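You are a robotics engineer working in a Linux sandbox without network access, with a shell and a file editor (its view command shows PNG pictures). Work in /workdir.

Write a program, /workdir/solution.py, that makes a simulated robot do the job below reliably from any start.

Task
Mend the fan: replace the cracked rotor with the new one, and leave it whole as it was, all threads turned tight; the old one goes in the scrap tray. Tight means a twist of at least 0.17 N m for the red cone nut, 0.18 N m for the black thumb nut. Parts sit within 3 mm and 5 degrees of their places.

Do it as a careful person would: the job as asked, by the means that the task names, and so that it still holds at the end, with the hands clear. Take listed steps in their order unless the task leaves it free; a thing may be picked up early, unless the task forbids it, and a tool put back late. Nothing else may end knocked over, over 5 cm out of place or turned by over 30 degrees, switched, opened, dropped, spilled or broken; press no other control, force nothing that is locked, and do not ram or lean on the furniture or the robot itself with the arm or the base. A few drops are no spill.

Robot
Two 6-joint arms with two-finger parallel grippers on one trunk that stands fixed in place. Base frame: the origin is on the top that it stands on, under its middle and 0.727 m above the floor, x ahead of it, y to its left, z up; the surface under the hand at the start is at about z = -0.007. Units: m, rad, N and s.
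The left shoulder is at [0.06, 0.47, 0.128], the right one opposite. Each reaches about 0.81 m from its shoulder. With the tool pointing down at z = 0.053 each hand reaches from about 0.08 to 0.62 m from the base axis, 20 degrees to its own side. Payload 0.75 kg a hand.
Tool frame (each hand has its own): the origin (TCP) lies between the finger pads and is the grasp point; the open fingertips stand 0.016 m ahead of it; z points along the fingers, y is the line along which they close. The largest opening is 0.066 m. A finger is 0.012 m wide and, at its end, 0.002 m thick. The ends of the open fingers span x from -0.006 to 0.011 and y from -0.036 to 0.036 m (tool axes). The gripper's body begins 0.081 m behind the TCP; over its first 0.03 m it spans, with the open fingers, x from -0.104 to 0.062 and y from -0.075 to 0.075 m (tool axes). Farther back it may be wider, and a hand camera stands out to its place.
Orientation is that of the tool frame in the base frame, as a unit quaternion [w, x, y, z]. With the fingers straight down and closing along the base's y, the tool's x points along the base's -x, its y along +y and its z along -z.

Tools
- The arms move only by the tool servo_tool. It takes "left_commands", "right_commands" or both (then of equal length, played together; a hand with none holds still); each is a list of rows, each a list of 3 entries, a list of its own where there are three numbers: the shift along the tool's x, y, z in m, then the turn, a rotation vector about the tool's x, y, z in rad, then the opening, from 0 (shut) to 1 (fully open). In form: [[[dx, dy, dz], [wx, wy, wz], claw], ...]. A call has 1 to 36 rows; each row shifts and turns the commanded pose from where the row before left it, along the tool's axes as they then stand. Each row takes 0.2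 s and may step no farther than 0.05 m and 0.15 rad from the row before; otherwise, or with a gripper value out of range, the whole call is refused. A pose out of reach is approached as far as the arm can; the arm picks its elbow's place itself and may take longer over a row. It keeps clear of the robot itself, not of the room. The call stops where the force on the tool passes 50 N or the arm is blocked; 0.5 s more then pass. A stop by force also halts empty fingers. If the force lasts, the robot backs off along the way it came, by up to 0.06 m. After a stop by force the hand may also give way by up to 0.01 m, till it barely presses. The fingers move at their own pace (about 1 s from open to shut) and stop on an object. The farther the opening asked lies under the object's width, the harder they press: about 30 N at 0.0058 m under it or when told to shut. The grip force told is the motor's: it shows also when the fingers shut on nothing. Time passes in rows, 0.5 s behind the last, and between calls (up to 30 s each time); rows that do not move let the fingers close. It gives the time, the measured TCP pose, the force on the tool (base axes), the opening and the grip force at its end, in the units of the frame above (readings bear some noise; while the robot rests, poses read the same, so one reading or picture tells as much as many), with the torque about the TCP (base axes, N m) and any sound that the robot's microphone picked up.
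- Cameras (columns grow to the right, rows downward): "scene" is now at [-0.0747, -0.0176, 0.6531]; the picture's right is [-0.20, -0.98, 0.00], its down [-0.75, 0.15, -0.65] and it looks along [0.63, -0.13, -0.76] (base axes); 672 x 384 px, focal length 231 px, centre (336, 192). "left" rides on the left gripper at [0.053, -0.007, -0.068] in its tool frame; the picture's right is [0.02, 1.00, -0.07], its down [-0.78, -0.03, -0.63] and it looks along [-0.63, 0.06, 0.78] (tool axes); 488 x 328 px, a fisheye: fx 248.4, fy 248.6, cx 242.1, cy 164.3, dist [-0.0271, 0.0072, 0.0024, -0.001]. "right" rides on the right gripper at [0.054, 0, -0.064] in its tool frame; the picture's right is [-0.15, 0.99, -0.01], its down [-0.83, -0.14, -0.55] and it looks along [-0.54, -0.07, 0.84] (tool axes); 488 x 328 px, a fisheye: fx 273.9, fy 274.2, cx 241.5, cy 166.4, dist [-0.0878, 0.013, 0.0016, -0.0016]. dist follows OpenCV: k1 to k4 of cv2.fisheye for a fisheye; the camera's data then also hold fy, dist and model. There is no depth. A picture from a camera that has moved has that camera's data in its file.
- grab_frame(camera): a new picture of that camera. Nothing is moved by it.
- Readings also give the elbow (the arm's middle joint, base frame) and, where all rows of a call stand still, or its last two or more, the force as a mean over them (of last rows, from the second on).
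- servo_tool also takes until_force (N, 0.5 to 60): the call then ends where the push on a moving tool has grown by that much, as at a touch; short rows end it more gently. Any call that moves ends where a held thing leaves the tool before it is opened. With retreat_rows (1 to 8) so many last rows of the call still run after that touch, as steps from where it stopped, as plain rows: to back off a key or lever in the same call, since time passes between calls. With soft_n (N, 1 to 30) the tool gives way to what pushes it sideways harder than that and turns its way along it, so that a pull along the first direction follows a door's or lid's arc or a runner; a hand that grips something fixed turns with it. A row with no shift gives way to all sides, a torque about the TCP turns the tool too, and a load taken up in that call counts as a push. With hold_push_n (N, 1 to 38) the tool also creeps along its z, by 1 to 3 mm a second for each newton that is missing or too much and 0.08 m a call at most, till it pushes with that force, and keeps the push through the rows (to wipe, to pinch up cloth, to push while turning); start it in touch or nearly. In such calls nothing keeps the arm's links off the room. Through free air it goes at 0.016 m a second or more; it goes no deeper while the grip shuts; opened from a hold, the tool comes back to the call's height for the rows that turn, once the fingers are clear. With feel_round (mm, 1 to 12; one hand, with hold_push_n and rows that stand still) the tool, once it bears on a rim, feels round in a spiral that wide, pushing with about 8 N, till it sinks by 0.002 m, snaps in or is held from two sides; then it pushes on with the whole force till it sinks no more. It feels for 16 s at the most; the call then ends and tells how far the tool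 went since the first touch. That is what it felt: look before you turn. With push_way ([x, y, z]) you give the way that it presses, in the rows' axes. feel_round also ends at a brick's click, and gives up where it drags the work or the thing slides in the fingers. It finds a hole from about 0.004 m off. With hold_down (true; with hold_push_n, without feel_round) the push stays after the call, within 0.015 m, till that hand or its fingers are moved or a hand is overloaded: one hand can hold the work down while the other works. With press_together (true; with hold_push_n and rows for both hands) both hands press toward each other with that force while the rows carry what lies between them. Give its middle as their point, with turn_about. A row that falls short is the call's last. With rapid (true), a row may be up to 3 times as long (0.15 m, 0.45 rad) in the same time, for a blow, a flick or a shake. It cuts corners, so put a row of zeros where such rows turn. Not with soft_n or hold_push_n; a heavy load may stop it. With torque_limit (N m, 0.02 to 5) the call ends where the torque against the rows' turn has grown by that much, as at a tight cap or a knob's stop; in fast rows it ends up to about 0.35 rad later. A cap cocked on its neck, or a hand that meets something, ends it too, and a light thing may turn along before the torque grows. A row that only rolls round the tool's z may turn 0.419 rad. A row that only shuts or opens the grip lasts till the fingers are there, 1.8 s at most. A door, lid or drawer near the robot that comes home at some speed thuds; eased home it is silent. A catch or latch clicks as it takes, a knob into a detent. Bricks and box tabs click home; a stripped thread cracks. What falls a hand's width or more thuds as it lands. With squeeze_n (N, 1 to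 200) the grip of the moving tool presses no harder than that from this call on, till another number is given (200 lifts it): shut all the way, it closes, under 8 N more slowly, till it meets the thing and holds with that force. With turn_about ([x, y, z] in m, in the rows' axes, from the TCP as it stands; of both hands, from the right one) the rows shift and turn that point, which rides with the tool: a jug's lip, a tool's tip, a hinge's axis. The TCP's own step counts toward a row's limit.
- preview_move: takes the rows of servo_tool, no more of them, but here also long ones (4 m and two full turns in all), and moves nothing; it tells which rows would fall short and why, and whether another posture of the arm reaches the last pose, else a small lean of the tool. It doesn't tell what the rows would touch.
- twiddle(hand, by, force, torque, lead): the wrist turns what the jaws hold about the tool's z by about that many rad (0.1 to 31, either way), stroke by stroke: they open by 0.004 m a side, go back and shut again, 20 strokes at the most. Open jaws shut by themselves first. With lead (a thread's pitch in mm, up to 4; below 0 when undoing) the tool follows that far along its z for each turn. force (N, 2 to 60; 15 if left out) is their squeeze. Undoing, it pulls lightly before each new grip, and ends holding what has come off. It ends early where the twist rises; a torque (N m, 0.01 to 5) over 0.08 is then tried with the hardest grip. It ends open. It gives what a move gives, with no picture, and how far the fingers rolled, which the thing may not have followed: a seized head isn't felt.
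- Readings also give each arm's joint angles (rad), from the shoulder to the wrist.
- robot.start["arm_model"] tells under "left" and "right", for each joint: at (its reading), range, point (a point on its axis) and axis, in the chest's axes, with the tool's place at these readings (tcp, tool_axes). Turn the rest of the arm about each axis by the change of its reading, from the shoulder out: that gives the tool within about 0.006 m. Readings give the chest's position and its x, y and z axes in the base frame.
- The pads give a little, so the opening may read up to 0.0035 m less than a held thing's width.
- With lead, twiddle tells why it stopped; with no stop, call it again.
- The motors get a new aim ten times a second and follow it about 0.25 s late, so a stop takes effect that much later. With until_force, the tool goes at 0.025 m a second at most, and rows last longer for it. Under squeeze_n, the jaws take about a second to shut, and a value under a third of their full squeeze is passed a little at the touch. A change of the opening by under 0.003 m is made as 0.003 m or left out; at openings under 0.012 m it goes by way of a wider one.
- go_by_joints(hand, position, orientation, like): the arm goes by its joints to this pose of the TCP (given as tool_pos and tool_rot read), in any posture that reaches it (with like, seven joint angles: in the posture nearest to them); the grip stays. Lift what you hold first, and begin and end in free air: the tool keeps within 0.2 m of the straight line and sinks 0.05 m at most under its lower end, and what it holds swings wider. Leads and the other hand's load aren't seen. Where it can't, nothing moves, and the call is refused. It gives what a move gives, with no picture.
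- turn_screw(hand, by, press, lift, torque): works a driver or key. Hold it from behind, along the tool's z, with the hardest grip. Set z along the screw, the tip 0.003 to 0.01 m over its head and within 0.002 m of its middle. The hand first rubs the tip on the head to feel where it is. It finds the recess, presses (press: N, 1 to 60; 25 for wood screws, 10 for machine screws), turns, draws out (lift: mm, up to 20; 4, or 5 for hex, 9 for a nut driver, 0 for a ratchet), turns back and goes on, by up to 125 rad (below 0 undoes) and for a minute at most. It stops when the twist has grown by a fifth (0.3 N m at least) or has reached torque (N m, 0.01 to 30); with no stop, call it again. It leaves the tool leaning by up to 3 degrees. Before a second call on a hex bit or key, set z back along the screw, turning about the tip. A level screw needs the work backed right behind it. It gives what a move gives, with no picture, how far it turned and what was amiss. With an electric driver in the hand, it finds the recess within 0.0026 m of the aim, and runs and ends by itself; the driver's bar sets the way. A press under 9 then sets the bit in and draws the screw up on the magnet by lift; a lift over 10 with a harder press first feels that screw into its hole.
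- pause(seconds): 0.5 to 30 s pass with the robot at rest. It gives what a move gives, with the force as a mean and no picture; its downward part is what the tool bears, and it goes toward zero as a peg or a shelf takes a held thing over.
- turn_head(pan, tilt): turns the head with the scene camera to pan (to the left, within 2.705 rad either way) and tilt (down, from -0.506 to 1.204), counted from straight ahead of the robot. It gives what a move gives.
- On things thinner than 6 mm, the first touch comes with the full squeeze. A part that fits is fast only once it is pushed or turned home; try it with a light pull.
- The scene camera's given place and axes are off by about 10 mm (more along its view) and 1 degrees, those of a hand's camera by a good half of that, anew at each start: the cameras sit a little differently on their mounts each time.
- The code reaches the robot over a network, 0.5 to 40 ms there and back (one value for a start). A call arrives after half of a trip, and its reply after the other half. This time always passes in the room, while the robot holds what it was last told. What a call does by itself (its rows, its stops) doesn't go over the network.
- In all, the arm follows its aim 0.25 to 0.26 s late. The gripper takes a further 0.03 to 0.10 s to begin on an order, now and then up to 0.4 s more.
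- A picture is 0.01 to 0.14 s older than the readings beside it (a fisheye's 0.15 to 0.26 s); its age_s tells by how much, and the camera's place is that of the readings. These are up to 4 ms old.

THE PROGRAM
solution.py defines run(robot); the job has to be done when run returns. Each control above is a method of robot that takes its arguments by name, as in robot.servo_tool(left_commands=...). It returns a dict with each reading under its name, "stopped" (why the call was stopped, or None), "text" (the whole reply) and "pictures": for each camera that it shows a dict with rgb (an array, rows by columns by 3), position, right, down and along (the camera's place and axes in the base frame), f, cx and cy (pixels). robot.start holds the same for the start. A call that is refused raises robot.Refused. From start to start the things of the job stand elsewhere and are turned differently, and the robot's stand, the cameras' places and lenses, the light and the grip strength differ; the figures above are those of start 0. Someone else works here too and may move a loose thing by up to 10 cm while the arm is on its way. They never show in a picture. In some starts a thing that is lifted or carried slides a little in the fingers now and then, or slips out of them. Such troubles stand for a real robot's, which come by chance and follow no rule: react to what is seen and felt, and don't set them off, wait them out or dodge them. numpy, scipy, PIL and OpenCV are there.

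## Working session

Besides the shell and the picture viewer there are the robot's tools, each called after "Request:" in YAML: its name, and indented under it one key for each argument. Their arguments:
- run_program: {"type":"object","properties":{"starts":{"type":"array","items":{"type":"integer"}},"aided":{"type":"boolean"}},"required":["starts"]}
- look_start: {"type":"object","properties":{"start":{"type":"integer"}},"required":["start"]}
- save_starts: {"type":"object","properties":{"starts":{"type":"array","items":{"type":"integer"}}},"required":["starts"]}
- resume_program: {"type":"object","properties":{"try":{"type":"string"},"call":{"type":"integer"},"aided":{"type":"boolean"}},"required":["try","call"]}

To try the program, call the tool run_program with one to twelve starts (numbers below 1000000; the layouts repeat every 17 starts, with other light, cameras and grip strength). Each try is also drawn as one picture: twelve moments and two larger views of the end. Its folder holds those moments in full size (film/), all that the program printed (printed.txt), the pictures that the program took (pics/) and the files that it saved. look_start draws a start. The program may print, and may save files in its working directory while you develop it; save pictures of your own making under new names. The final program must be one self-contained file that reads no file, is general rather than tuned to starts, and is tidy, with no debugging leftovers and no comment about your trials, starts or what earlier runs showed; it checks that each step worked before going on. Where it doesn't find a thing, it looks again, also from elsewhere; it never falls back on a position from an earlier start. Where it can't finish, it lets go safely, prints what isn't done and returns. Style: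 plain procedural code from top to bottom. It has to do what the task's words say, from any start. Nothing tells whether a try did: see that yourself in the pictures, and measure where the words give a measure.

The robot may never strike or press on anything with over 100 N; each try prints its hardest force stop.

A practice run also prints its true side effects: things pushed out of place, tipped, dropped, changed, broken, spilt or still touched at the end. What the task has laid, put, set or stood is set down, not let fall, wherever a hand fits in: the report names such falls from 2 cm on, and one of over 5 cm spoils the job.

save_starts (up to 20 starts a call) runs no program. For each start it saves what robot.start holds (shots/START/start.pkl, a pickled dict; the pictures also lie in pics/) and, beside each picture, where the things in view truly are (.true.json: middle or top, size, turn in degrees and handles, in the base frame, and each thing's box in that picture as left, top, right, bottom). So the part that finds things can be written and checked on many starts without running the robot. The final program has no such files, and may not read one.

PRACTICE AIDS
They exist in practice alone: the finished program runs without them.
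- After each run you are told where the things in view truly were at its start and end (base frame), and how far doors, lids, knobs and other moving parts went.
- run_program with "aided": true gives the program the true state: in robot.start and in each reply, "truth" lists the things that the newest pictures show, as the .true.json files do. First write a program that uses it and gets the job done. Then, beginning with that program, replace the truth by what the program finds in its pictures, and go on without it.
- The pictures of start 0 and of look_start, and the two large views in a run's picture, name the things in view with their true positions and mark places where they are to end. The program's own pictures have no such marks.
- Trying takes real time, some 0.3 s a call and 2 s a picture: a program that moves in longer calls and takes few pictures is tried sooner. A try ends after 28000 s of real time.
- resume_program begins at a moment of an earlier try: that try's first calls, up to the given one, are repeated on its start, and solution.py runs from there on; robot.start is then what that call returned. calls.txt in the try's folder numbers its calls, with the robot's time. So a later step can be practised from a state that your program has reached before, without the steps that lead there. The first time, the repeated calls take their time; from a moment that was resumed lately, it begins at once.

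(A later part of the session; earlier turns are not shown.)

```bash
cd /workdir/dev && cat p4_handle.py
```

```text
def track_fan(view, shift=0.002, swing=0.02):
    """Measure anew where the fan stands and where the hand is. Tells whether the view shows it."""
    drift = np.zeros(len(SPREAD))
    drift[FAN], drift[ARM[view["name"]]][9:12] = (shift, shift, 0.0, swing, 0.0), 0.0005
    for moved in (False, True):
        cal = state["cal"].copy()
        if moved:
            pose = search(view, "fan", (fan_centre() - UP * PLATE_HEIGHT * size(), spin(fan_yaw())), 0.11, 0.4)
            if pose is None:
                break
            cal[FAN][[0, 1, 3]] = *pose[0][:2], bearing(pose[1][:, 0])
            drift[FAN] = 0.01, 0.01, 0.0, 0.1, 0.0
        cal, covariance, marks = fit_outline([view], bench_outline, cal, state["covariance"] + np.diag(drift ** 2),
                                             (12, 8, 5, 3, 2))
        sides = [share(side) for side in marks[0][:PLATE_POINTS].reshape(4, -1)]
        DBG("track", view["n"], moved, np.round(sides, 2), share(marks[0][:PLATE_POINTS], 20), np.nansum(marks[0][:PLATE_POINTS]), share(marks[0][PLATE_POINTS:]), MM(cal[FAN] - state["cal"][FAN]), MM(true_pose(view["name"], view["joints"], cal)[0] - true_pose(view["name"], view["joints"])[0]), TT("exhaust fan frame"))
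        if share(marks[0][:PLATE_POINTS], 20) > 0.55 and min(max(sides[::2]), max(sides[1::2])) > 0.55:
            state["cal"], state["covariance"] = cal, covariance
            return True
    return False


def without(view, name, pose):
    """The view with this part blanked out."""
    clear = view["clear"].copy()
    middle = pixels_of(view, pose[0] + pose[1][:, 2] * PARTS[name]["tips"])
    for pixel in pixels_of(view, part_outline(view, name, pose)[:, :3]):
        cv2.line(clear, middle.astype(int).tolist(), pixel.astype(int).tolist(), 0, 16)
    return dict(view, clear=clear)


# ---------------------------------------------------------------- handling the parts

def rest_place(hand):
    return np.array([0.27, 0.36 * SIDE[hand], 0.24])


def safe_height():
    return fan_centre()[2] + 0.075 * size()


def rise(hand):
    at, axes = tool(hand)
    if at[2] < safe_height() - 0.008:
        move(hand, np.r_[at[:2], safe_height()], axes, step=0.015, learn=0)


def park(hand):
    rise(hand)
    move(hand, rest_place(hand), attitude(-0.5 * SIDE[hand]), step=0.04)
    reset_aim(hand)


def travel(hand, place, turn):
    """Go to a pose; unless it is close by, pass over everything on the board."""
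    at, axes = tool(hand)
    if length((place - at)[:2]) > 0.015 or length(rot_vector(axes.T @ turn)) > 0.4:
        rise(hand)
        if place[2] < safe_height() - 0.008:
            move(hand, within_reach(hand, np.r_[place[:2], safe_height()], turn), turn)
    move(hand, place, turn, step=np.clip(length(place - tool(hand)[0]) / 4, 0.005, 0.025), rest=1)


def look_at(hand, place, height=0.0, swing=0.0):
    """A view of a place from this far above the safe height."""
    yaw, eye = outward(hand, place) + swing, np.r_[place[:2], safe_height() + height]
    eye -= heading(yaw) * 0.3 * max(0.0, eye[2] - place[2] - 0.08)
    travel(hand, within_reach(hand, eye, attitude(yaw)), attitude(yaw))
    view = check_hold(hand) if hand in state["held"] else take_view(hand)
    return view


LOOKS = ((0.0, 0.0), (0.06, 0.9), (0.06, -0.9), (0.08, 2.2), (0.08, -2.2))


def locate_fan(hand):
    for height, swing in LOOKS[:3]:
        if track_fan(look_at(hand, fan_centre(), height, swing), 0.005, 0.05):
            return
    raise Trouble("the fan is not in sight")


def find_loose(view, name, span):
    """Update the pose of a part that lies about. Tells whether the view shows it."""
    place, turn = state["loose"][name]
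    if span > 0.05:
        place, turn = np.r_[place[:2], ground(place)], spin(bearing(turn[:, 0]))
    askew = name in ROTORS and view["name"] != "scene"
    pose = find_part(view, name, (place, turn), span, np.pi, *((0.005, 0.1) if askew else (0.001, 0.005)))
    DBG("loose", name, view["n"], pose and MM(pose[0]), pose and MM(pose[0][2] - board_height()), pose and np.degrees(pose[1][:2, 2]), TP(name, pose))
    if pose is not None:
        state["loose"][name] = pose
    return pose is not None


def locate(hand, name):
    """Find a part that lies about: where it last was, else around there, else anywhere."""
    for _ in range(2):
        for height, swing in LOOKS:
            view = look_at(hand, state["loose"][name][0], height, swing)
            if find_loose(view, name, 0.02) or find_loose(view, name, 0.13 + height):
                return
        park(hand)
        find_loose(take_view("scene"), name, 0.35)
    raise Trouble("the %s is not in sight" % name)


def grasp_pose(hand, name, pose, above=0.0):
    """The tool's pose on a part; on the guard, the camera has an ear to either side."""
    place, turn = pose
    yaw = outward(hand, place)
    if name == "guard":
        yaw += wrap(bearing(turn[:, 1]) - yaw, np.pi)
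    return (place + turn[:, 2] * (PARTS[name]["tips"] * size() + TIP + above),
            rot(np.cross(UP, turn[:, 2])) @ attitude(yaw))


def open_for(hand, name, then=()):
    set_jaws(hand, PARTS[name]["width"] * size() + 0.018, then)


def has_width(hand, name):
    return abs(width(hand) - PARTS[name]["width"] * size()) < 0.003


def grip(hand, name, then=()):
    set_jaws(hand, 0.0, then)
    DBG("grip", name, MM(width(hand) - PARTS[name]["width"] * size()), wrench(hand))
    if not has_width(hand, name):
        raise Trouble("the %s hand missed the %s" % (hand, name))


def note_held(hand, name, pose):
    place, turn = tool(hand)
    state["held"][hand] = name, (pose[0] - place) @ turn * [1, 0, 1], turn.T @ pose[1]
    state["loose"].pop(name, None)


def held_pose(hand):
    (place, turn), (_, offset, axes) = tool(hand), state["held"][hand]
    return place + turn @ offset, turn @ axes


def check_hold(hand):
    """Measure how the part sits in the fingers now. Returns the view with the part blanked out."""
    (name, offset, axes), view = state["held"][hand], take_view(hand)
    if not has_width(hand, name):
        raise Trouble("the %s slipped" % name)
    place, turn, _ = true_pose(hand, view["joints"])
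    fits, spread = [], np.array([0.001, 0.0003, 0.001, 0.003, 0.01, 0.02])
    for slide in np.array([[0, 0, 0], [0, 0, 3], [0, 0, 7], [5, 0, 0], [-5, 0, 0], [0, 0, -4], [5, 0, 5], [-5, 0, 5]]):
        fits.append(fit_part(view, name, (place + turn @ (offset + slide / 1000), turn @ axes),
                             spread * (4 if fits else 1), (12, 8, 5, 3, 2), turn))
        if fits[-1][1] > 0.7:
            break
    pose, quality = max(fits, key=lambda fit: fit[1])
    DBG("hold", name, len(fits), quality, MM((pose[0] - place) @ turn), "was", MM(offset), np.degrees((turn.T @ pose[1])[:2, 2]), TP(name, pose))
    if quality > 0.45:
        state["held"][hand] = name, (pose[0] - place) @ turn, turn.T @ pose[1]
    return without(view, name, held_pose(hand))


def tool_for(hand, pose, above=0.0):
    """The tool's pose that brings the held part to this pose, with the wrist rolled the least."""
    name, offset, axes = state["held"][hand]
    turn, sides = pose[1] @ axes.T, PARTS[name]["sides"]
    rolled = wrap(outward(hand, pose[0]) - bearing(-turn[:, 0]))
    turn = spin(rolled - wrap(rolled, 2 * np.pi / sides) if sides else rolled) @ turn
    return pose[0] - turn @ offset + UP * above, turn


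def fetch(hand, name):
    """Pick up a part that lies about."""
    open_for(hand, name)
    for _ in range(4):
        locate(hand, name)
        travel(hand, *grasp_pose(hand, name, state["loose"][name], 0.035))
        before = state["loose"][name][0]
        if find_loose(take_view(hand), name, 0.012) and length(state["loose"][name][0] - before) < 0.012:
            pose = state["loose"][name]
            lower(hand, *grasp_pose(hand, name, pose), within=0.001, height=0.0012)
            grip(hand, name)
            note_held(hand, name, pose)
            return
    raise Trouble("the %s doesn't stay where it was seen" % name)


def let_go(hand):
    """Open the hand and draw it up off the part."""
    open_for(hand, state["held"].pop(hand)[0])
    at, axes = tool(hand)
    move(hand, at - axes[:, 2] * 0.035, axes, step=0.01, rest=1, learn=0)


def put_down(hand, pose):
    """Set the held part down and see that it lies there."""
    name = state["held"][hand][0]
    travel(hand, *tool_for(hand, pose, 0.03))
    check_hold(hand)
    lower(hand, *tool_for(hand, pose, 0.003), within=0.002)
    move(hand, *tool_for(hand, pose, -0.003), step=0.004, learn=0)
    DBG("down", MM(held_pose(hand)[0] - pose[0]), wrench(hand))
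    state["loose"][name] = held_pose(hand)
    let_go(hand)
    if not find_loose(take_view(hand), name, 0.02):
        locate(hand, name)


def room_at(name, points):
    """By how much a part at these points would be clear of the fan, its way and the other parts."""
    needed = max(PARTS[name]["radius"] * size(), 0.035)
    way = np.linspace(state["home"][0], work_place(), 5)
    gaps = [length((points - place)[..., :2]) - 0.115 * size() - max(needed, 0.075) for place in way[-5 * (name in ROTORS) or -1:]]
    for other, (place, turn) in state["loose"].items():
        if other != name:
            distance = np.linalg.norm(((points - place) @ turn)[..., :2], 6 if other == "tray" else 2, -1)
            gaps.append(distance - PARTS[other]["radius"] * size() - needed)
    return np.min(gaps, axis=0)


def free_spot(hand, name, wish):
    """The place next to the wished one where the part lies flat and clear of all else."""
    points, radius = grid(0.2, 0.005) + wish, PARTS[name]["radius"] * size()
    inside, reach = inside_board(points), length((points - shoulder(hand))[:, :2])
    cost = length(points - wish) + 10 * np.maximum(0.012 - room_at(name, points), 0) + 0.2 * (inside < 0)
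    cost += (inside < 0.025) & (inside > -0.02 - radius)
    cost += (points[:, 0] + radius > state["cal"][BOARD][0] + 0.165) | (inside < 0) & (np.abs(points[:, 1]) > 0.25)
    cost += (reach < 0.18) | (reach > 0.52)
    spot = points[cost.argmin()]
    return np.r_[spot[:2], ground(spot)]
```

```bash
cd /workdir/dev && cat p5_job.py x9.py dbg.py
```

```text
# ---------------------------------------------------------------- the fan as a whole

def work_place():
    """Where both hands reach the fan."""
    middle = state["cal"][BOARD][0]
    return np.array([np.clip(0.30, middle - 0.058, middle + 0.058), 0.02, fan_centre()[2]])


def shift_fan(place, yaw):
    """Carry the fan by the guard's knob, just clear of the board."""
    hand = "left"
    release_fan()
    open_for(hand, "guard")
    locate_fan(hand)
    travel(hand, *grasp_pose(hand, "guard", seat("guard"), 0.03))
    track_fan(take_view(hand))
    at, axes = grasp_pose(hand, "guard", seat("guard"))
    lower(hand, at, axes, within=0.001, height=0.0012)
    grip(hand, "guard")
    goal, turn = np.r_[place[:2], at[2]], spin(yaw - fan_yaw()) @ axes
    try:
        move(hand, at + UP * 0.02, axes, step=0.005, learn=0)
        DBG("lifted", MM(tool(hand)[0] - at), wrench(hand))
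        move(hand, goal + UP * 0.02, turn, step=0.01, learn=0)
        DBG("carried", MM(tool(hand)[0] - goal), wrench(hand))
        move(hand, goal, turn, step=0.004, learn=0)
        DBG("set", MM(tool(hand)[0] - goal), wrench(hand))
    finally:
        now, now_axes = tool(hand)
        state["cal"][FAN][[0, 1, 3]] += *(now - at)[:2], bearing((now_axes @ axes.T)[:, 0])
    open_for(hand, "guard")
    locate_fan(hand)
    if length((fan_centre() - place)[:2]) > 0.012 or abs(wrap(fan_yaw() - yaw)) > 0.08:
        raise Trouble("the fan didn't get to its place")


def hold_fan():
    """Press the fan onto the board with the right hand, which leans clear of the left one."""
    if state["holding"]:
        return
    hand = "right"
    locate_fan("left")
    aside = fan_centre() + [0.0, 0.1, 0.1]
    move("left", aside, attitude(outward("left", aside)))
    spot = fan_centre() + heading(fan_yaw() - np.pi / 4) * 0.108 * size()
    turn = attitude(outward(hand, spot) + 0.3, 1.08) @ spin(np.pi / 2)
    place = spot - turn[:, 2] * TIP
    set_jaws(hand, 0.0)
    swing_to(hand, solve_joints(hand, place + UP * 0.07 - turn[:, 2] * 0.04, turn))
    state["holding"] = True
    move(hand, place + UP * 0.025, turn)
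    move(hand, place + UP * 0.004, turn, step=0.008)
    DBG("hold fan", MM(tool(hand)[0] - place), wrench(hand), joints(hand))
    servo(hand, still(10), hold_push_n=6, hold_down=True, push_way=(turn.T @ -UP).tolist())
    DBG("held fan", MM(tool(hand)[0] - place), wrench(hand), extra(state["reading"]))
    if length(tool(hand)[0] - place) > 0.015:
        raise Trouble("the right hand missed the fan's corner")


def release_fan():
    if state["holding"]:
        hand = "right"
        servo(hand, [(tool(hand)[1].T @ UP * 0.02, np.zeros(3))] * 4)
        swing_to(hand, solve_joints(hand, rest_place(hand), attitude(0.5)))
        state["holding"] = False


# ---------------------------------------------------------------- threads

def regrip(name, place, way):
    """Open, roll the wrist back for a stroke this way (1 tightens) and centre it on the nut as seen."""
    hand = "left"
    open_for(hand, name, roll(joints(hand)[5] - way * STROKE / 2) + still(1))
    pose = find_part(take_view(hand), name, (place, np.eye(3)), 0.012, height=0.0005, tilt=0.002, least=0.35)
    DBG("nut", name, pose and MM(pose[0] - seat(name)[0]), pose and MM(tool(hand)[0] - grasp_pose(hand, name, pose)[0]), TP(name, pose))
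    if pose is None:
        raise Trouble("the %s is not in sight" % name)
    turn = attitude(bearing(-tool(hand)[1][:, 0]))
    settle(hand, grasp_pose(hand, name, (pose[0], np.eye(3)), 0.0015)[0], turn, within=0.0015, height=0.0025)
    return pose[0]


def unscrew(name):
    """Turn a nut till it is seen to rise, then on past the end of its thread. Returns its pose."""
    place, strokes_left = seat(name)[0], 6
    for _ in range(18):
        place = regrip(name, place, -1)
        if not strokes_left:
            return place, np.eye(3)
        risen = place[2] - seat(name)[0][2]
        strokes_left -= risen > 0.002
        grip("left", name, roll(-STROKE, -LEAD * (risen < 0.005)))
        place = place + UP * np.clip(PARTS[name]["thread"] - risen, 0.0, LEAD)
    raise Trouble("the %s doesn't come off its thread" % name)


def nip_up(hand):
    """Go on turning in small steps. Tells whether the twist shows a tight nut."""
    for _ in range(16):
        DBG("nip", twist(hand), joints(hand)[5])
        if twist(hand) > 0.5 or joints(hand)[5] < -2.95:
            break
        servo(hand, roll(np.clip((0.55 - twist(hand)) / 8, 0.015, 0.06)))
    return twist(hand) > 0.36


def screw_on(name):
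    """Turn a nut down till it is tight on its seat."""
    hand = "left"
    place = seat(name)[0] + UP * PARTS[name]["thread"]
    for _ in range(16):
        place = regrip(name, place - UP * LEAD, 1)
        gap = place[2] - seat(name)[0][2]
        grip(hand, name)
        reading = servo(hand, roll(STROKE - 0.3, LEAD, 0.41 if gap > 0.002 else 0.15), torque_limit=0.12)
        DBG("stroke", twist(hand), joints(hand)[5], wrench(hand), extra(reading))
        if (reading["stopped"] or twist(hand) > 0.25) and nip_up(hand):
            if gap > 0.0035:
                raise Trouble("the %s binds before it is home" % name)
            return
    raise Trouble("the %s doesn't get tight" % name)


# ---------------------------------------------------------------- the steps of the job

def begin(the_robot):
    global robot
    robot = the_robot
    start = robot.start
    state.clear()
    state.update(reading=start, model=start["arm_model"], chest=np.array(start["chest position"]),
                 cal=np.zeros(len(SPREAD)), covariance=np.diag(SPREAD ** 2),
                 claw={}, aim={}, lag={}, given_mount={}, loose={}, held={}, holding=False)
    for hand in HANDS:
        state["claw"][hand], state["lag"][hand] = 1.0, SAG + np.outer([-1, 1], PLAY)
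        state["aim"][hand] = read_pose(hand, joints(hand) + lag(hand, joints(hand)))[:2]
        place, turn, _ = read_pose(hand, np.array(start["arm_model"][hand]["at"])[JOINTS])
        eye, axes = given_pose(start["pictures"][hand])
        state["given_mount"][hand] = turn.T @ (eye - place), turn.T @ axes
    state["mount"] = dict(state["given_mount"])


def check_cameras():
    for hand in HANDS:
        park(hand)
    for hand in HANDS:
        calibrate_mount(hand)


def survey():
    """Find the board, the fan, the new rotor and the tray, and calibrate both arms on the fan."""
    for hand in HANDS:
        park(hand)
    for head in (None, (0.0, 1.0), (0.25, 0.85), (-0.25, 1.1)):
        if head:
            state["reading"] = robot.turn_head(pan=head[0], tilt=head[1])
        state["cal"] = np.zeros(len(SPREAD))
        scene = take_view("scene")
        if find_bench(scene):
            break
    else:
        raise Trouble("the fan is not in sight")
    views = calibrate_arm("left")
    park("left")
    calibrate_arm("right")
    supports = []
    for _ in range(2):
        state["cal"][FAN][3] = wrap(fan_yaw() + np.pi / 2 - WORK_YAW, np.pi) + WORK_YAW
        supports.append((sum(edge_support(view, edge_grain(view, 1.5), part_outline(view, name, seat(name)), np.zeros((1, 3)))[0]
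                             for view in views for name in THUMB_NUTS), fan_yaw()))
    state["cal"][FAN][3] = max(supports)[1]
    state["home"] = fan_centre(), fan_yaw()
    DBG("diagonal", supports)
    for name in ("new rotor", "tray"):
        state["loose"][name] = np.r_[state["cal"][BOARD][:2] - [0.0, 0.2], board_height()], np.eye(3)
        find_loose(scene, name, 0.35)


def make_room():
    """Lay the new rotor aside if it is in the way of the fan."""
    hand, name = "right", "new rotor"
    if hand not in state["held"]:
        locate(hand, name)
        if room_at(name, state["loose"][name][0]) < 0:
            fetch(hand, name)
    if hand in state["held"]:
        place, turn = held_pose(hand)
        put_down(hand, (free_spot(hand, name, place), spin(bearing(turn[:, 0]))))
    park(hand)


def bring_fan():
    shift_fan(work_place(), WORK_YAW)


def return_fan():
    shift_fan(*state["home"])


def reach_for(hand, name):
    """Put the open fingers round a part that sits on the fan."""
    open_for(hand, name)
    travel(hand, *grasp_pose(hand, name, seat(name), 0.04))
    if not track_fan(take_view(hand)):
        locate_fan(hand)
        travel(hand, *grasp_pose(hand, name, seat(name), 0.04))
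    lower(hand, *grasp_pose(hand, name, seat(name), PARTS[name]["thread"] / 3), within=0.001, height=0.0012)


def take_off(hand, name):
    """Free a part from the fan and lift it clear of its pin."""
    reach_for(hand, name)
    if PARTS[name]["thread"]:
        pose = unscrew(name)
        settle(hand, grasp_pose(hand, name, pose)[0], attitude(bearing(-tool(hand)[1][:, 0])), 0.001, 0.0012)
    else:
        pose = name in ROTORS and find_part(take_view(hand), name, seat(name), 0.003) or seat(name)
    grip(hand, name)
    at, axes = tool(hand)
    note_held(hand, name, pose)
    move(hand, at + UP * 0.02, axes, step=0.005, learn=0)
    DBG("pull", MM(tool(hand)[0] - at), wrench(hand))
    if tool(hand)[0][2] - at[2] < 0.009 or state["reading"][hand + "_wrist_force"][2] < -9:
        move(hand, at, axes, step=0.005, learn=0)
        let_go(hand)
        raise Trouble("the %s is still fast" % name)
    rise(hand)
    reset_aim(hand)


def lay_aside(name):
    hand = "left"
    if name in state["loose"]:
        fetch(hand, name)
    elif hand not in state["held"]:
        hold_fan()
        take_off(hand, name)
    middle = state["cal"][BOARD][0]
    spot = free_spot(hand, name, np.array([middle + 0.045, 0.29, 0] if name == "guard" else [middle - 0.12, 0.22, 0]))
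    put_down(hand, (spot, spin(outward(hand, spot) + np.pi / 2)))


def scrap_old_rotor():
    hand, name = "right", "old rotor"
    park("left")
    release_fan()
    if hand not in state["held"]:
        locate(hand, "tray")
        (fetch if name in state["loose"] else take_off)(hand, name)
    travel(hand, *tool_for(hand, state["loose"]["tray"], 0.04))
    if not find_loose(check_hold(hand), "tray", 0.01):
        locate(hand, "tray")
    place, turn = state["loose"]["tray"]
    put_down(hand, (place + UP * TRAY_FLOOR * size(), turn))
    locate(hand, "tray")
    if length(state["loose"][name][0] - state["loose"]["tray"][0]) > 0.015:
        raise Trouble("the old rotor is not in the tray")


def sink(hand, place, turn, heights):
    """Go down through these heights over a place, feeling round where the part bears on its pin's rim."""
    for height in heights:
        move(hand, place + UP * height, turn, step=0.003, learn=0)
        DBG("slide", MM(height), MM(tool(hand)[0] - place), wrench(hand))
        if tool(hand)[0][2] - place[2] > height + 0.005:
            before = tool(hand)[0][2]
            servo(hand, still(5), hold_push_n=5, feel_round=4)
            DBG("felt", MM(tool(hand)[0] - place), wrench(hand), extra(state["reading"]))
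            state["aim"][hand] = read_pose(hand, joints(hand))[:2]
            if tool(hand)[0][2] > before - 0.0025:
                return False
    return True


def slide_on(hand, name):
    """Lead the held part onto its pin, as far as it goes without turning."""
    entry, rest = PARTS[name]["entry"] * size(), PARTS[name]["thread"]
    heights = np.linspace(entry, rest - 0.002, int((entry - rest) / 0.008) + 2)[1:]
    for aside in [np.zeros(3)] + [heading(angle) * 0.0015 for angle in np.arange(5) * 0.8 * np.pi]:
        for above in (0.025, 0.009):
            travel(hand, *tool_for(hand, seat(name), entry + above))
            if aside.any() and above > 0.01:
                reset_aim(hand)
            track_fan(check_hold(hand))
        place, turn = tool_for(hand, seat(name))
        move(hand, place + aside + UP * (entry + 0.003), turn, step=0.003)
        settle(hand, place + aside + UP * (entry + 0.003), turn, within=0.0005, height=0.0015)
        if sink(hand, place + aside, turn, heights):
            return
    raise Trouble("the %s doesn't go onto its pin" % name)


def check_seated(hand, name):
    view = take_view(hand)
    track_fan(view)
    place, turn = seat(name)
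    pose = find_part(view, name, (place, turn), 0.005, height=0.003, tilt=0.002 if PARTS[name]["thread"] else 0.05)
    DBG("seated", name, pose and MM(pose[0] - place), pose and np.degrees(pose[1][:2, 2]), TP(name, pose))
    if pose is None or length(pose[0] - place) > 0.003 or length(pose[1][:2, 2]) > 0.05:
        raise Trouble("the %s is not on its seat" % name)


def fit(name):
    hand = "right" if name in ROTORS else "left"
    if hand == "left":
        if not state["holding"]:
            park("right")
        hold_fan()
    if name in state["loose"]:
        fetch(hand, name)
    if hand in state["held"]:
        slide_on(hand, name)
    else:
        reach_for(hand, name)
    state["held"].pop(hand, None)
    if PARTS[name]["thread"]:
        screw_on(name)
    note_held(hand, name, seat(name))
    let_go(hand)
    reset_aim(hand)
    check_seated(hand, name)


def clear_hands():
    release_fan()
    for hand in HANDS:
        park(hand)


def recover():
    """After a mishap: note what was lost, open empty hands and lift both clear."""
    release_fan()
    for hand in HANDS:
        if hand in state["held"] and not has_width(hand, state["held"][hand][0]):
            place = held_pose(hand)[0]
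            state["loose"][state["held"].pop(hand)[0]] = np.r_[place[:2], ground(place)], np.eye(3)
        if hand not in state["held"]:
            set_jaws(hand, width(hand) + 0.012 * (state["claw"][hand] == 0))
        rise(hand)
        reset_aim(hand)


WORK_YAW = np.radians(-25)
STEPS = [
    ("checking the hands' cameras", check_cameras),
    ("finding the fan", survey),
    ("making room for the fan", make_room),
    ("bringing the fan within reach of both hands", bring_fan),
    ("taking off the near thumb nut", lay_aside, "near thumb nut"),
    ("taking off the far thumb nut", lay_aside, "far thumb nut"),
    ("taking off the guard", lay_aside, "guard"),
    ("taking off the cone nut", lay_aside, "cone nut"),
    ("putting the old rotor in the scrap tray", scrap_old_rotor),
    ("fitting the new rotor", fit, "new rotor"),
    ("tightening the cone nut", fit, "cone nut"),
    ("fitting the guard", fit, "guard"),
    ("tightening the far thumb nut", fit, "far thumb nut"),
    ("tightening the near thumb nut", fit, "near thumb nut"),
    ("putting the fan back", return_fan),
    ("clearing the hands", clear_hands),
]


def run(r):
    first = START(r)
    for i, (what, step, *args) in enumerate(STEPS):
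        if first <= i < LAST:
            for attempt in range(3):
                try:
                    if attempt: recover()
                    state['step'] = i; CHECK(what); step(*args); break
                except (Trouble, r.Refused) as t:
                    DBG('TROUBLE', what, t); print(len(LOG) + BASE[0], what, ':', t)
            else: return
    state['step'] = LAST; CHECK('end')
# ---- development only
import pickle, os, time, traceback
np.set_printoptions(precision=4, suppress=True, linewidth=220, legacy='1.25')
LOG = []; CK = {}; VIEWS = []
def DBG(*a): print('[%d %.0fs]' % (len(LOG) + BASE[0], state["reading"].get("time_s", 0)), *[round(float(x), 4) if isinstance(x, (float, np.floating)) else x for x in a], file=OUT, flush=True)
OUT = open('dbg.txt', 'w')
BASE = [0]
class Spy:
    def __init__(s, r): s._r = r; s.start = r.start; s.Refused = r.Refused
    def __getattr__(s, n):
        f = getattr(s._r, n)
        def g(**k):
            r = f(**k); LOG.append((n, k, {a: b for a, b in r.items() if a != 'pictures'}))
            if r.get('truth') and n == 'grab_frame': state['truth'] = r['truth']
            return r
        return g
def extra(r):
    skip = ('time_s', 'left_', 'right_', 'chest', 'head pan', 'left joints', 'right joints')
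    return ' | '.join(l for l in r['text'].split('\n') if not l.startswith(skip))
def CHECK(name):
    CK[len(LOG) + BASE[0]] = pickle.dumps(state); DBG('CHECK', name)
_take = take_view
def take_view(name, *a, **k):
    v = _take(name, *a, **k)
    v['n'] = len(LOG) + BASE[0]
    VIEWS.append((dict({a: b for a, b in v.items() if a not in ('image', 'clear')}, clear=v['clear'].astype(np.uint8), truth=LOG[-1][2].get('truth')), pickle.dumps({a: b for a, b in state.items() if a != 'reading'}), {a: b for a, b in state['reading'].items() if a != 'pictures'}))
    return v
def TRUTH(name, near=None):
    c = [t for t in state.get('truth') or robot.start.get('truth') or [] if t['name'] == name and 'centre' in t]
    if near is not None: c.sort(key=lambda t: length(np.array(t['centre']) - near))
    return c[0] if c else None
def TT(name, near=None):
    t = TRUTH(name, near); return t and (t['centre'], t['yaw'], t['tilt'])
def RESUME(r, run, call):
    global robot
    robot = r; state.update(pickle.loads(pickle.load(open('/workdir/runs/%s/ck.pkl' % run, 'rb'))[call])); state['reading'] = r.start; BASE[0] = call
def wrench(hand):
    r = state['reading']; return 'F%s T%.2f' % (r[hand + '_wrist_force'], tool(hand)[1][:, 2] @ r[hand + '_ft_torque'])
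_run = run
def run(r):
    t0 = time.time()
    try: _run(Spy(r))
    except Exception: print(traceback.format_exc())
    DBG('real', round(time.time() - t0), 'cpu', round(time.process_time()))
    pickle.dump(LOG, open('log.pkl', 'wb')); pickle.dump(CK, open('ck.pkl', 'wb')); pickle.dump(VIEWS, open('views.pkl', 'wb')); pickle.dump(FITS, open('fits.pkl', 'wb'))
def MM(v): return np.round(np.array(v) * 1e3, 1)

VERB = [0]
def FOLLOW(hand, path, ways, aims):
    if VERB[0]: DBG('   way', np.round(ways[-1], 1), 'lag', MM(aims[-1] - joints(hand)).round(0), 'err', MM(path[-1] - joints(hand)).round(0))
FITS = []
def FIT(views, kind, outline_of, change, marks):
    DBG('fit', kind, views[-1]['n'], MM(change), round(share(np.hstack(marks), 24), 2))
    FITS.append((views[-1]['n'], kind, trace(views[-1], outline_of(views[-1], change))[0], marks[-1]))
TNAME = {'near thumb nut': 'black thumb nut', 'far thumb nut': 'black thumb nut', 'cone nut': 'red cone nut', 'guard': 'wire guard', 'old rotor': 'cracked rotor', 'new rotor': 'new rotor', 'tray': 'scrap tray'}
def TP(name, pose): return TT(TNAME[name], pose[0] if pose else tool('left')[0])
def START(r):
    if not FROM: begin(r); return 0
    RESUME(r, *FROM); return state['step']
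```

```bash
cd /workdir/dev && cat d.sh lg.py show.py fits.py lib.py ed.py; ls ../runs | tail -20; ./d.sh 017_start1 270 300
```

```text
#!/bin/bash
# d.sh run from to [exclude regex]
awk -v a=$2 -v b=$3 '{n=substr($1,2)+0} n>=a && n<=b' /workdir/runs/$1/dbg.txt | grep -Ev "${4:- search | fit }" | sed 's/  */ /g; s/thumb nut/tn/; s/\(\.[0-9][0-9]\)[0-9][0-9]\b/\1/g' | cut -c1-${W:-150}
import pickle,sys,numpy as np
L=pickle.load(open(f'../runs/{sys.argv[1]}/log.pkl','rb'));N=len(open(f'../runs/{sys.argv[1]}/calls.txt').read().strip().split('\n'));base=N-len(L)
for i in range(int(sys.argv[2]),int(sys.argv[3])+1):
    n,k,r=L[i-base-1]
    if n=='grab_frame': print(i,n);continue
    h=sys.argv[4] if len(sys.argv)>4 else 'left' if 'left_commands' in k or k.get('hand')=='left' else 'right';c=k.get(h+'_commands')
    print(i,h[0],len(c) if c else n,c and (np.sum([x[0] for x in c],0)*1e3).round(1).tolist(),c and np.sum([x[1] for x in c],0).round(2).tolist(),r[h+'_tool_pos'],'q',np.array(r[h+'_joint angles'])[[0,1,3,4,5,6]].tolist(),'F',r[h+'_wrist_force'],r[h+'_ft_torque'][2],'w',r[h+'_gripper_width'],r['stopped'] or '')
import sys,pickle,cv2,numpy as np
from vis0 import tile
V=pickle.load(open(f'../runs/{sys.argv[1]}/views.pkl','rb'))
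print([(v['n'],v['name'][0]) for v,_,_ in V]) if len(sys.argv)<3 else 0
ims=[]
for n in sys.argv[2:]:
    v=min(V,key=lambda x:abs(x[0]['n']-int(n)))[0];im=v['rgb'][...,::-1]
    im=im[20:348,92:580] if v['name']=='scene' else im[::-1,::-1]
    im=(255*(im/255.)**0.75).astype(np.uint8).copy();cv2.putText(im,str(v['n']),(5,20),0,.6,(0,255,255),2);ims.append(im)
if ims: cv2.imwrite('../pics/a.png',tile(ims,min(len(ims),3 if len(ims) in(3,5,6,9) else 4)))
import sys,pickle,cv2,glob,numpy as np
from vis0 import tile
ims=[];C={}
for a in sys.argv[1:]:
    if '_' in a: run=glob.glob(f'../runs/{a}')[0];V=pickle.load(open(f'{run}/views.pkl','rb'));F=pickle.load(open(f'{run}/fits.pkl','rb'));continue
    n=int(a);v=min(V,key=lambda e:abs(e[0]['n']-n))[0];f=[x for x in F if x[0]==v['n']][-1];px,m=f[2],f[3]
    ok=np.isfinite(m) if np.isfinite(m).any() else m!=9;c=(px[ok].min(0)+px[ok].max(0))/2;h=int(np.ptp(px[ok],axis=0).max()*.62)+10;s=200/h
    M=np.array([[-s,0,200+s*c[0]],[0,-s,200+s*c[1]]]);im=cv2.warpAffine((255*(v['rgb'][...,::-1]/255.)**0.6).astype(np.uint8),M,(400,400),flags=cv2.INTER_CUBIC)
    for p,k in zip(px@M[:,:2].T+M[:,2],m):
        if np.isfinite(k): cv2.circle(im,(int(round(p[0])),int(round(p[1]))),1,(0,255,0) if k else (0,0,255),-1)
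    cv2.putText(im,str(v['n']),(5,20),0,.6,(0,255,255),2);ims.append(im)
cv2.imwrite('../pics/a.png',tile(ims,min(4,len(ims))))
import pickle,sys,os,glob
src=''.join(open(f).read() for f in os.environ.get('PARTS',' '.join(sorted(glob.glob('p[0-9]_*.py')))).split())
exec(src)
from vis0 import dots,tile
np.set_printoptions(precision=1,suppress=True,linewidth=200,legacy='1.25')
def DBG(*a): print(*a)
def MM(v): return np.round(np.array(v)*1e3,1)
def load_views(run): return pickle.load(open(f'../runs/{run}/views.pkl','rb'))
def use(entry):
    v,st,rd=entry;state.update(pickle.loads(st));state['reading']=rd
    return dict(v,image=v['rgb'].astype(np.float32),clear=v['clear'].astype(np.float32))
def pick_view(V,n): return use(min(V,key=lambda x:abs(x[0]['n']-n)))

def FIT(views,kind,outline_of,change,marks): state['lastfit']=(trace(views[-1],outline_of(views[-1],change))[0],marks[-1]);DBG('fit',kind,MM(change),round(share(np.hstack(marks),24),2))
def FOLLOW(*a): pass
def CHECK(*a): pass
import json
def shot(s):
    class Rb:
        start=pickle.load(open(f'../shots/{s}/start.pkl','rb'))
        def grab_frame(camera): return Rb.start
    begin(Rb);T=sum([json.load(open(f))['things'] for n in (s,s%17,s%17+17) for f in glob.glob(f'../shots/{n}/pics/*.true.json')],[])
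    return lambda n:[t for t in T if t['name']==n and 'centre' in t][0] if any(t['name']==n and 'centre' in t for t in T) else dict(centre=[0,0,0],yaw=0,size=[0],foot_top_z=[0])
def sub(f,a,b,n=1):
    s=open(f).read()
    assert s.count(a)>=1,(f,a)
    assert n==0 or s.count(a)==n,(f,a,s.count(a))
    open(f,'w').write(s.replace(a,b))
def fn(f,name,new):
    import re
    s=open(f).read();i=s.index('def %s('%name);m=re.search(r'\n\n\n',s[i:])
    j=i+m.start() if m else len(s)
    open(f,'w').write(s[:i]+new.strip('\n')+s[j:] if new.strip() else s[:i]+s[j+3:])
006_start3
006_start5
007_start9
008_start9
009_start0
009_start9
010_start9
011_start9
012_start9
013_start9
015_start0
015_start3
016_start0
016_start3
017_start1
017_start2
017_start4
017_start5
017_start6
017_start8
[270 494s] pull [ 0.4 -0.9 18.9] F[3.7, -6.8, 1.0] T0.04
[275 505s] hold cone nut 1 0.93 [ 1.2 0.2 18.8] was [ 1. -0. 18.9] [-0.508 -0.14] ([0.256, 0.415, 0.046], 5.0, 0)
[277 508s] settle 0 [ 0.2 -0.8 0.4] [ 1.3 0.9 -3.2]
[278 509s] down [ 0.8 -0.6 -1.3] F[-4.1, 1.0, 8.2] T-0.02
[281 512s] loose cone nut 281 None None None ([0.256, 0.407, 0.049], 1.0, 1)
[284 517s] loose cone nut 284 None None None ([0.238, 0.413, 0.139], 1.0, 0)
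[284 517s] loose cone nut 284 [327.4 338.6 2.8] -0.0 [-0.01 0.00] ([0.238, 0.413, 0.139], 1.0, 0)
[284 517s] CHECK putting the old rotor in the scrap tray
[290 526s] loose tray 290 [ 382.5 -278.1 2.8] -0.1 [-0.28 0.04] ([0.382, -0.276, 0.013], -96.0, 0)
[294 533s] track 294 False [1. 1. 1. 0.] 1.0 65.0 1.0 [-0.5 0.1 -0.1 6.4 0.3] [-0. -0. 0.2] ([0.291, 0.027, 0.045], 156.0, 0)
[297 538s] settle 1 [-0.3 0.5 -0.9] [-3.2 -3.2 -1.4]
[299 539s] grip old rotor 0.2 F[-2.6, -4.9, 0.3] T0.03
[300 541s] pull [ 1.1 0.1 18.1] F[3.1, 6.5, 1.6] T0.04
```

```bash
cd /workdir/dev && python3 lg.py 017_start1 274 288
```

```text
274 l 8 [-3.5, -1.1, 93.4] [0.0, -0.0, 0.0] [0.258, 0.4175, 0.0531] q [0.265, -0.291, 2.505, -0.007, 0.96, 0.01] F [-1.7, -1.3, -0.8] 0.07 w 0.0281 
275 grab_frame
276 l 4 [-1.1, -0.2, 17.2] [-0.0, -0.01, -0.0] [0.2596, 0.4181, 0.036] q [0.264, -0.244, 2.536, -0.014, 0.873, 0.016] F [-1.0, 1.0, -1.1] -0.03 w 0.0281 
277 l 5 [-0.1, -0.5, 10.2] [0.0, 0.0, 0.0] [0.2591, 0.417, 0.0256] q [0.267, -0.213, 2.552, -0.009, 0.826, 0.019] F [-1.0, -0.2, -0.6] 0.01 w 0.0281 
278 l 4 [-0.0, 0.2, 6.1] [-0.0, 0.0, 0.0] [0.2595, 0.4172, 0.0209] q [0.265, -0.199, 2.56, -0.012, 0.798, 0.017] F [-4.1, 1.0, 8.2] 0.02 w 0.0281 
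279 l 1 [0.0, 0.0, 0.0] [0.0, 0.0, 0.0] [0.2601, 0.4172, 0.0208] q [0.265, -0.199, 2.56, -0.012, 0.796, 0.017] F [1.1, -1.0, 0.2] -0.01 w 0.0461 
280 l 7 [-0.6, 0.4, -36.8] [-0.0, -0.01, -0.0] [0.2589, 0.4184, 0.0551] q [0.267, -0.305, 2.508, -0.014, 0.955, 0.016] F [-1.0, -1.3, -0.8] -0.01 w 0.0461 
281 grab_frame
282 l 9 [0.8, 2.0, -90.0] [-0.0, 0.0, -0.0] [0.2598, 0.4195, 0.1436] q [0.264, -0.463, 2.302, -0.016, 1.316, 0.019] F [0.6, 0.8, -1.2] -0.03 w 0.0461 
283 l 7 [19.0, -0.3, 0.2] [-0.0, 0.02, -0.0] [0.2415, 0.424, 0.1455] q [0.265, -0.52, 2.335, -0.016, 1.36, 0.019] F [1.2, -0.7, -0.7] 0.07 w 0.0461 
284 grab_frame
285 l 5 [-40.6, -46.6, -96.3] [-0.0, -0.0, 0.23] [0.2687, 0.3662, 0.2404] q [0.475, -0.394, 1.923, -0.014, 1.644, -0.01] F [0.1, -0.2, -0.5] 0.01 w 0.0461 
286 l go_by_joints None None [0.2687, 0.3662, 0.2404] q [0.473, -0.394, 1.923, -0.014, 1.644, -0.01] F [0.0, 1.6, -1.0] -0.01 w 0.0461 
287 r 4 [-0.3, 71.9, -35.1] [0.0, 0.0, 0.0] [0.3216, -0.0884, 0.1348] q [0.799, 0.037, 2.224, 1.829, 0.419, -0.572] F [0.4, -0.9, -3.4] 0.03 w 0.0 
288 r go_by_joints None None [0.2695, -0.355, 0.2358] q [0.501, -0.401, 1.946, 0.002, 1.59, -0.065] F [0.6, 0.3, -3.1] 0.08 w 0.0 
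```

```bash
cd /workdir/dev && python3 show.py 017_start1 275 281 284 && python3 - <<'E'
import pickle
L=pickle.load(open('../runs/017_start1/log.pkl','rb'))
for i in (278,279,280,282): print(i,L[i-1][2]['text'][:1500].replace('\n',' | '));print()
E
```

```text
278 time_s: 508.9 | left_tool_pos: [0.2595, 0.4172, 0.0209] | left_tool_rot: [-0.008, 0.128, 0.992, 0.005] | left_wrist_force: [-4.1, 1.0, 8.2] | left_ft_torque: [-0.05, 0.11, 0.02] | left_gripper_width: 0.0281 | left_grip_force: 32.8 | left_joint angles: [0.265, -0.199, 0.0, 2.56, -0.012, 0.798, 0.017] | left_elbow: [0.0591, 0.4701, 0.4341] | right_tool_pos: [0.3218, -0.084, 0.0761] | right_tool_rot: [0.09, 0.103, 0.847, 0.513] | right_wrist_force: [-2.2, 0.2, 7.6] | right_still pressing with: 6 | right_ft_torque: [0.09, 0.07, -0.06] | right_gripper_width: 0.0 | right_grip_force: 23.1 | right_joint angles: [0.799, 0.216, 0.0, 2.285, 2.292, 0.574, -1.093] | right_elbow: [0.145, -0.3821, 0.408] | left joints allow a turn about the tool's z of: [2.967, -2.967] | chest position: [-0.0001, 0.0001, 0.128] | chest axes: [[1.0, 0.0, 0.0002], [0.0, 1.0, 0.0001], [-0.0002, -0.0001, 1.0]] | head pan, tilt: [0.03, 0.967]

279 time_s: 510.5 | left_tool_pos: [0.2601, 0.4172, 0.0208] | left_tool_rot: [-0.006, 0.128, 0.992, 0.005] | left_wrist_force: [1.1, -1.0, 0.2] | left_mean force: [0.36, -0.01, 0.47] | left_ft_torque: [0.04, 0.04, -0.01] | left_gripper_width: 0.0461 | left_grip_force: 0.0 | left_joint angles: [0.265, -0.199, 0.0, 2.56, -0.012, 0.796, 0.017] | left_elbow: [0.0591, 0.4701, 0.4341] | right_tool_pos: [0.3218, -0.084, 0.0761] | right_tool_rot: [0.09, 0.103, 0.847, 0.513] | right_wrist_force: [-0.6, -1.1, 7.7] | right_mean force: [-1.95, -1.93, 7.98] | right_still pressing with: 6 | right_ft_torque: [0.2, 0.02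, 0.06] | right_gripper_width: 0.0 | right_grip_force: 22.3 | right_joint angles: [0.799, 0.216, 0.0, 2.285, 2.292, 0.574, -1.094] | right_elbow: [0.145, -0.3821, 0.408] | left joints allow a turn about the tool's z of: [2.967, -2.967] | chest position: [-0.0001, 0.0001, 0.128] | chest axes: [[1.0, 0.0, 0.0001], [0.0, 1.0, 0.0], [-0.0001, 0.0, 1.0]] | head pan, tilt: [0.03, 0.967]

280 time_s: 512.4 | left_tool_pos: [0.2589, 0.4184, 0.0551] | left_tool_rot: [-0.006, 0.129, 0.992, 0.007] | left_wrist_force: [-1.0, -1.3, -0.8] | left_ft_torque: [0.04, 0.03, -0.01] | left_gripper_width: 0.0461 | left_grip_force: 0.1 | left_joint angles: [0.267, -0.305, 0.0, 2.508, -0.014, 0.955, 0.016] | left_elbow: [0.0279, 0.4789, 0.432] | right_tool_pos: [0.3218, -0.084, 0.0761] | right_tool_rot: [0.09, 0.103, 0.847, 0.513] | right_wrist_force: [-0.8, -0.1, 6.3] | right_still pressing with: 6 | right_ft_torque: [0.2, 0.06, 0.04] | right_gripper_width: 0.0 | right_grip_force: 22.3 | right_joint angles: [0.799, 0.216, 0.0, 2.285, 2.292, 0.574, -1.094] | right_elbow: [0.145, -0.3821, 0.408] | left joints allow a turn about the tool's z of: [2.967, -2.967] | chest position: [-0.0001, 0.0001, 0.128] | chest axes: [[1.0, 0.0, 0.0001], [0.0, 1.0, 0.0], [-0.0001, 0.0, 1.0]] | head pan, tilt: [0.03, 0.967]

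282 time_s: 514.8 | left_tool_pos: [0.2598, 0.4195, 0.1436] | left_tool_rot: [-0.006, 0.123, 0.992, 0.009] | left_wrist_force: [0.6, 0.8, -1.2] | left_ft_torque: [-0.02, -0.09, -0.03] | left_gripper_width: 0.0461 | left_grip_force: 0.1 | left_joint angles: [0.264, -0.463, 0.0, 2.302, -0.016, 1.316, 0.019] | left_elbow: [-0.0181, 0.4909, 0.4231] | right_tool_pos: [0.3218, -0.084, 0.0761] | right_tool_rot: [0.09, 0.103, 0.847, 0.513] | right_wrist_force: [-2.5, -1.6, 9.0] | right_still pressing with: 6 | right_ft_torque: [0.15, 0.12, 0.07] | right_gripper_width: 0.0 | right_grip_force: 22.9 | right_joint angles: [0.799, 0.216, 0.0, 2.285, 2.292, 0.574, -1.094] | right_elbow: [0.145, -0.3821, 0.408] | left joints allow a turn about the tool's z of: [2.967, -2.967] | chest position: [-0.0001, 0.0001, 0.128] | chest axes: [[1.0, 0.0, 0.0001], [0.0, 1.0, 0.0], [-0.0001, 0.0, 1.0]] | head pan, tilt: [0.03, 0.967]
```

View /workdir/pics/a.png

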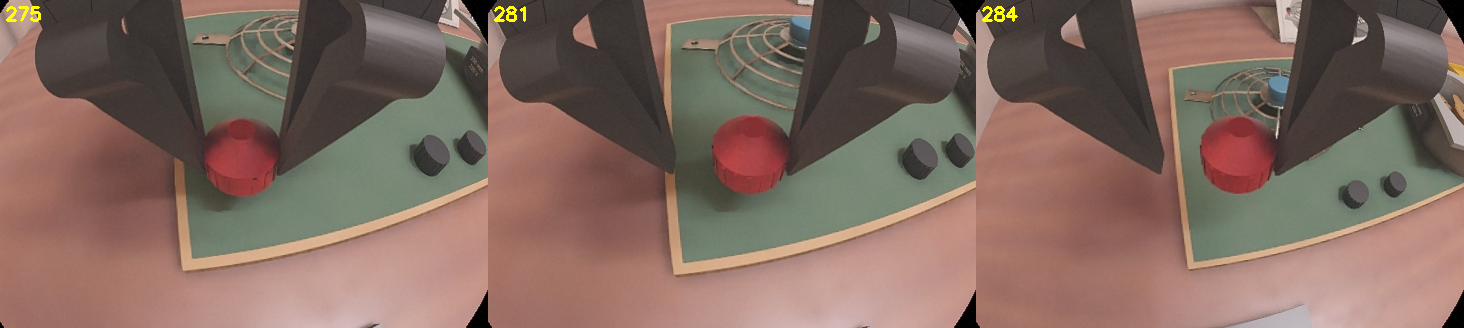

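```bash
cd /workdir/dev && python3 - <<'E'
import pickle,cv2,numpy as np
L=pickle.load(open('../runs/017_start1/log.pkl','rb'))
last=None
for i,(n,k,r) in enumerate(L):
    if i>270:
        for t in r.get('truth') or []:
            if t['name']=='red cone nut' and 'centre' in t and t['centre']!=last: print(i+1,n,t['centre'],t['tilt'],r.get('left_tool_pos'),r.get('left_gripper_width'));last=t['centre']
        if 'sound' in r['text'] or 'thud' in r['text']: print(i+1,[l for l in r['text'].split('\n') if 'sound' in l or 'thud' in l])
V=pickle.load(open('../runs/017_start1/views.pkl','rb'))
ims=[]
for n in (275,281):
    v=[x[0] for x in V if x[0]['n']==n][0];im=v['rgb'][::-1,::-1,::-1][100:220,190:330];ims.append(cv2.resize((255*(im/255.)**0.6).astype(np.uint8),None,fx=5,fy=5,interpolation=cv2.INTER_CUBIC))
cv2.imwrite('../pics/a.png',np.hstack(ims))
E
grep -n "hold near thumb" ../runs/017_start1/dbg.txt | head -2
```

```text
272 go_by_joints [0.291, 0.025, 0.138] 0 [0.2945, 0.0321, 0.1459] 0.0281
273 servo_tool [0.257, 0.415, 0.139] 0 [0.2587, 0.4179, 0.1457] 0.0281
274 servo_tool [0.256, 0.415, 0.046] 0 [0.258, 0.4175, 0.0531] 0.0281
276 servo_tool [0.258, 0.416, 0.029] 0 [0.2596, 0.4181, 0.036] 0.0281
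277 servo_tool [0.258, 0.415, 0.019] 0 [0.2591, 0.417, 0.0256] 0.0281
278 servo_tool [0.258, 0.415, 0.014] 0 [0.2595, 0.4172, 0.0209] 0.0281
279 servo_tool [0.257, 0.406, 0.014] 1 [0.2601, 0.4172, 0.0208] 0.0461
280 servo_tool [0.256, 0.407, 0.049] 1 [0.2589, 0.4184, 0.0551] 0.0461
282 servo_tool [0.257, 0.408, 0.137] 1 [0.2598, 0.4195, 0.1436] 0.0461
283 servo_tool [0.238, 0.413, 0.139] 0 [0.2415, 0.424, 0.1455] 0.0461
285 servo_tool [0.263, 0.355, 0.234] 0 [0.2687, 0.3662, 0.2404] 0.0461
306 servo_tool [0.263, 0.354, 0.234] 1 [0.2687, 0.3662, 0.2404] 0.0461
312 servo_tool [0.194, 0.196, 0.005] 138 [0.2687, 0.3662, 0.2404] 0.0461
312 ['heard: thud']
105:[140 238s] hold near thumb nut 1 0.9091 [-1.3  0.2 19.2] was [-0.4  0.  18.2] [-0.2917  0.0643] ([0.243, 0.22, 0.041], -22.0, 0)
```

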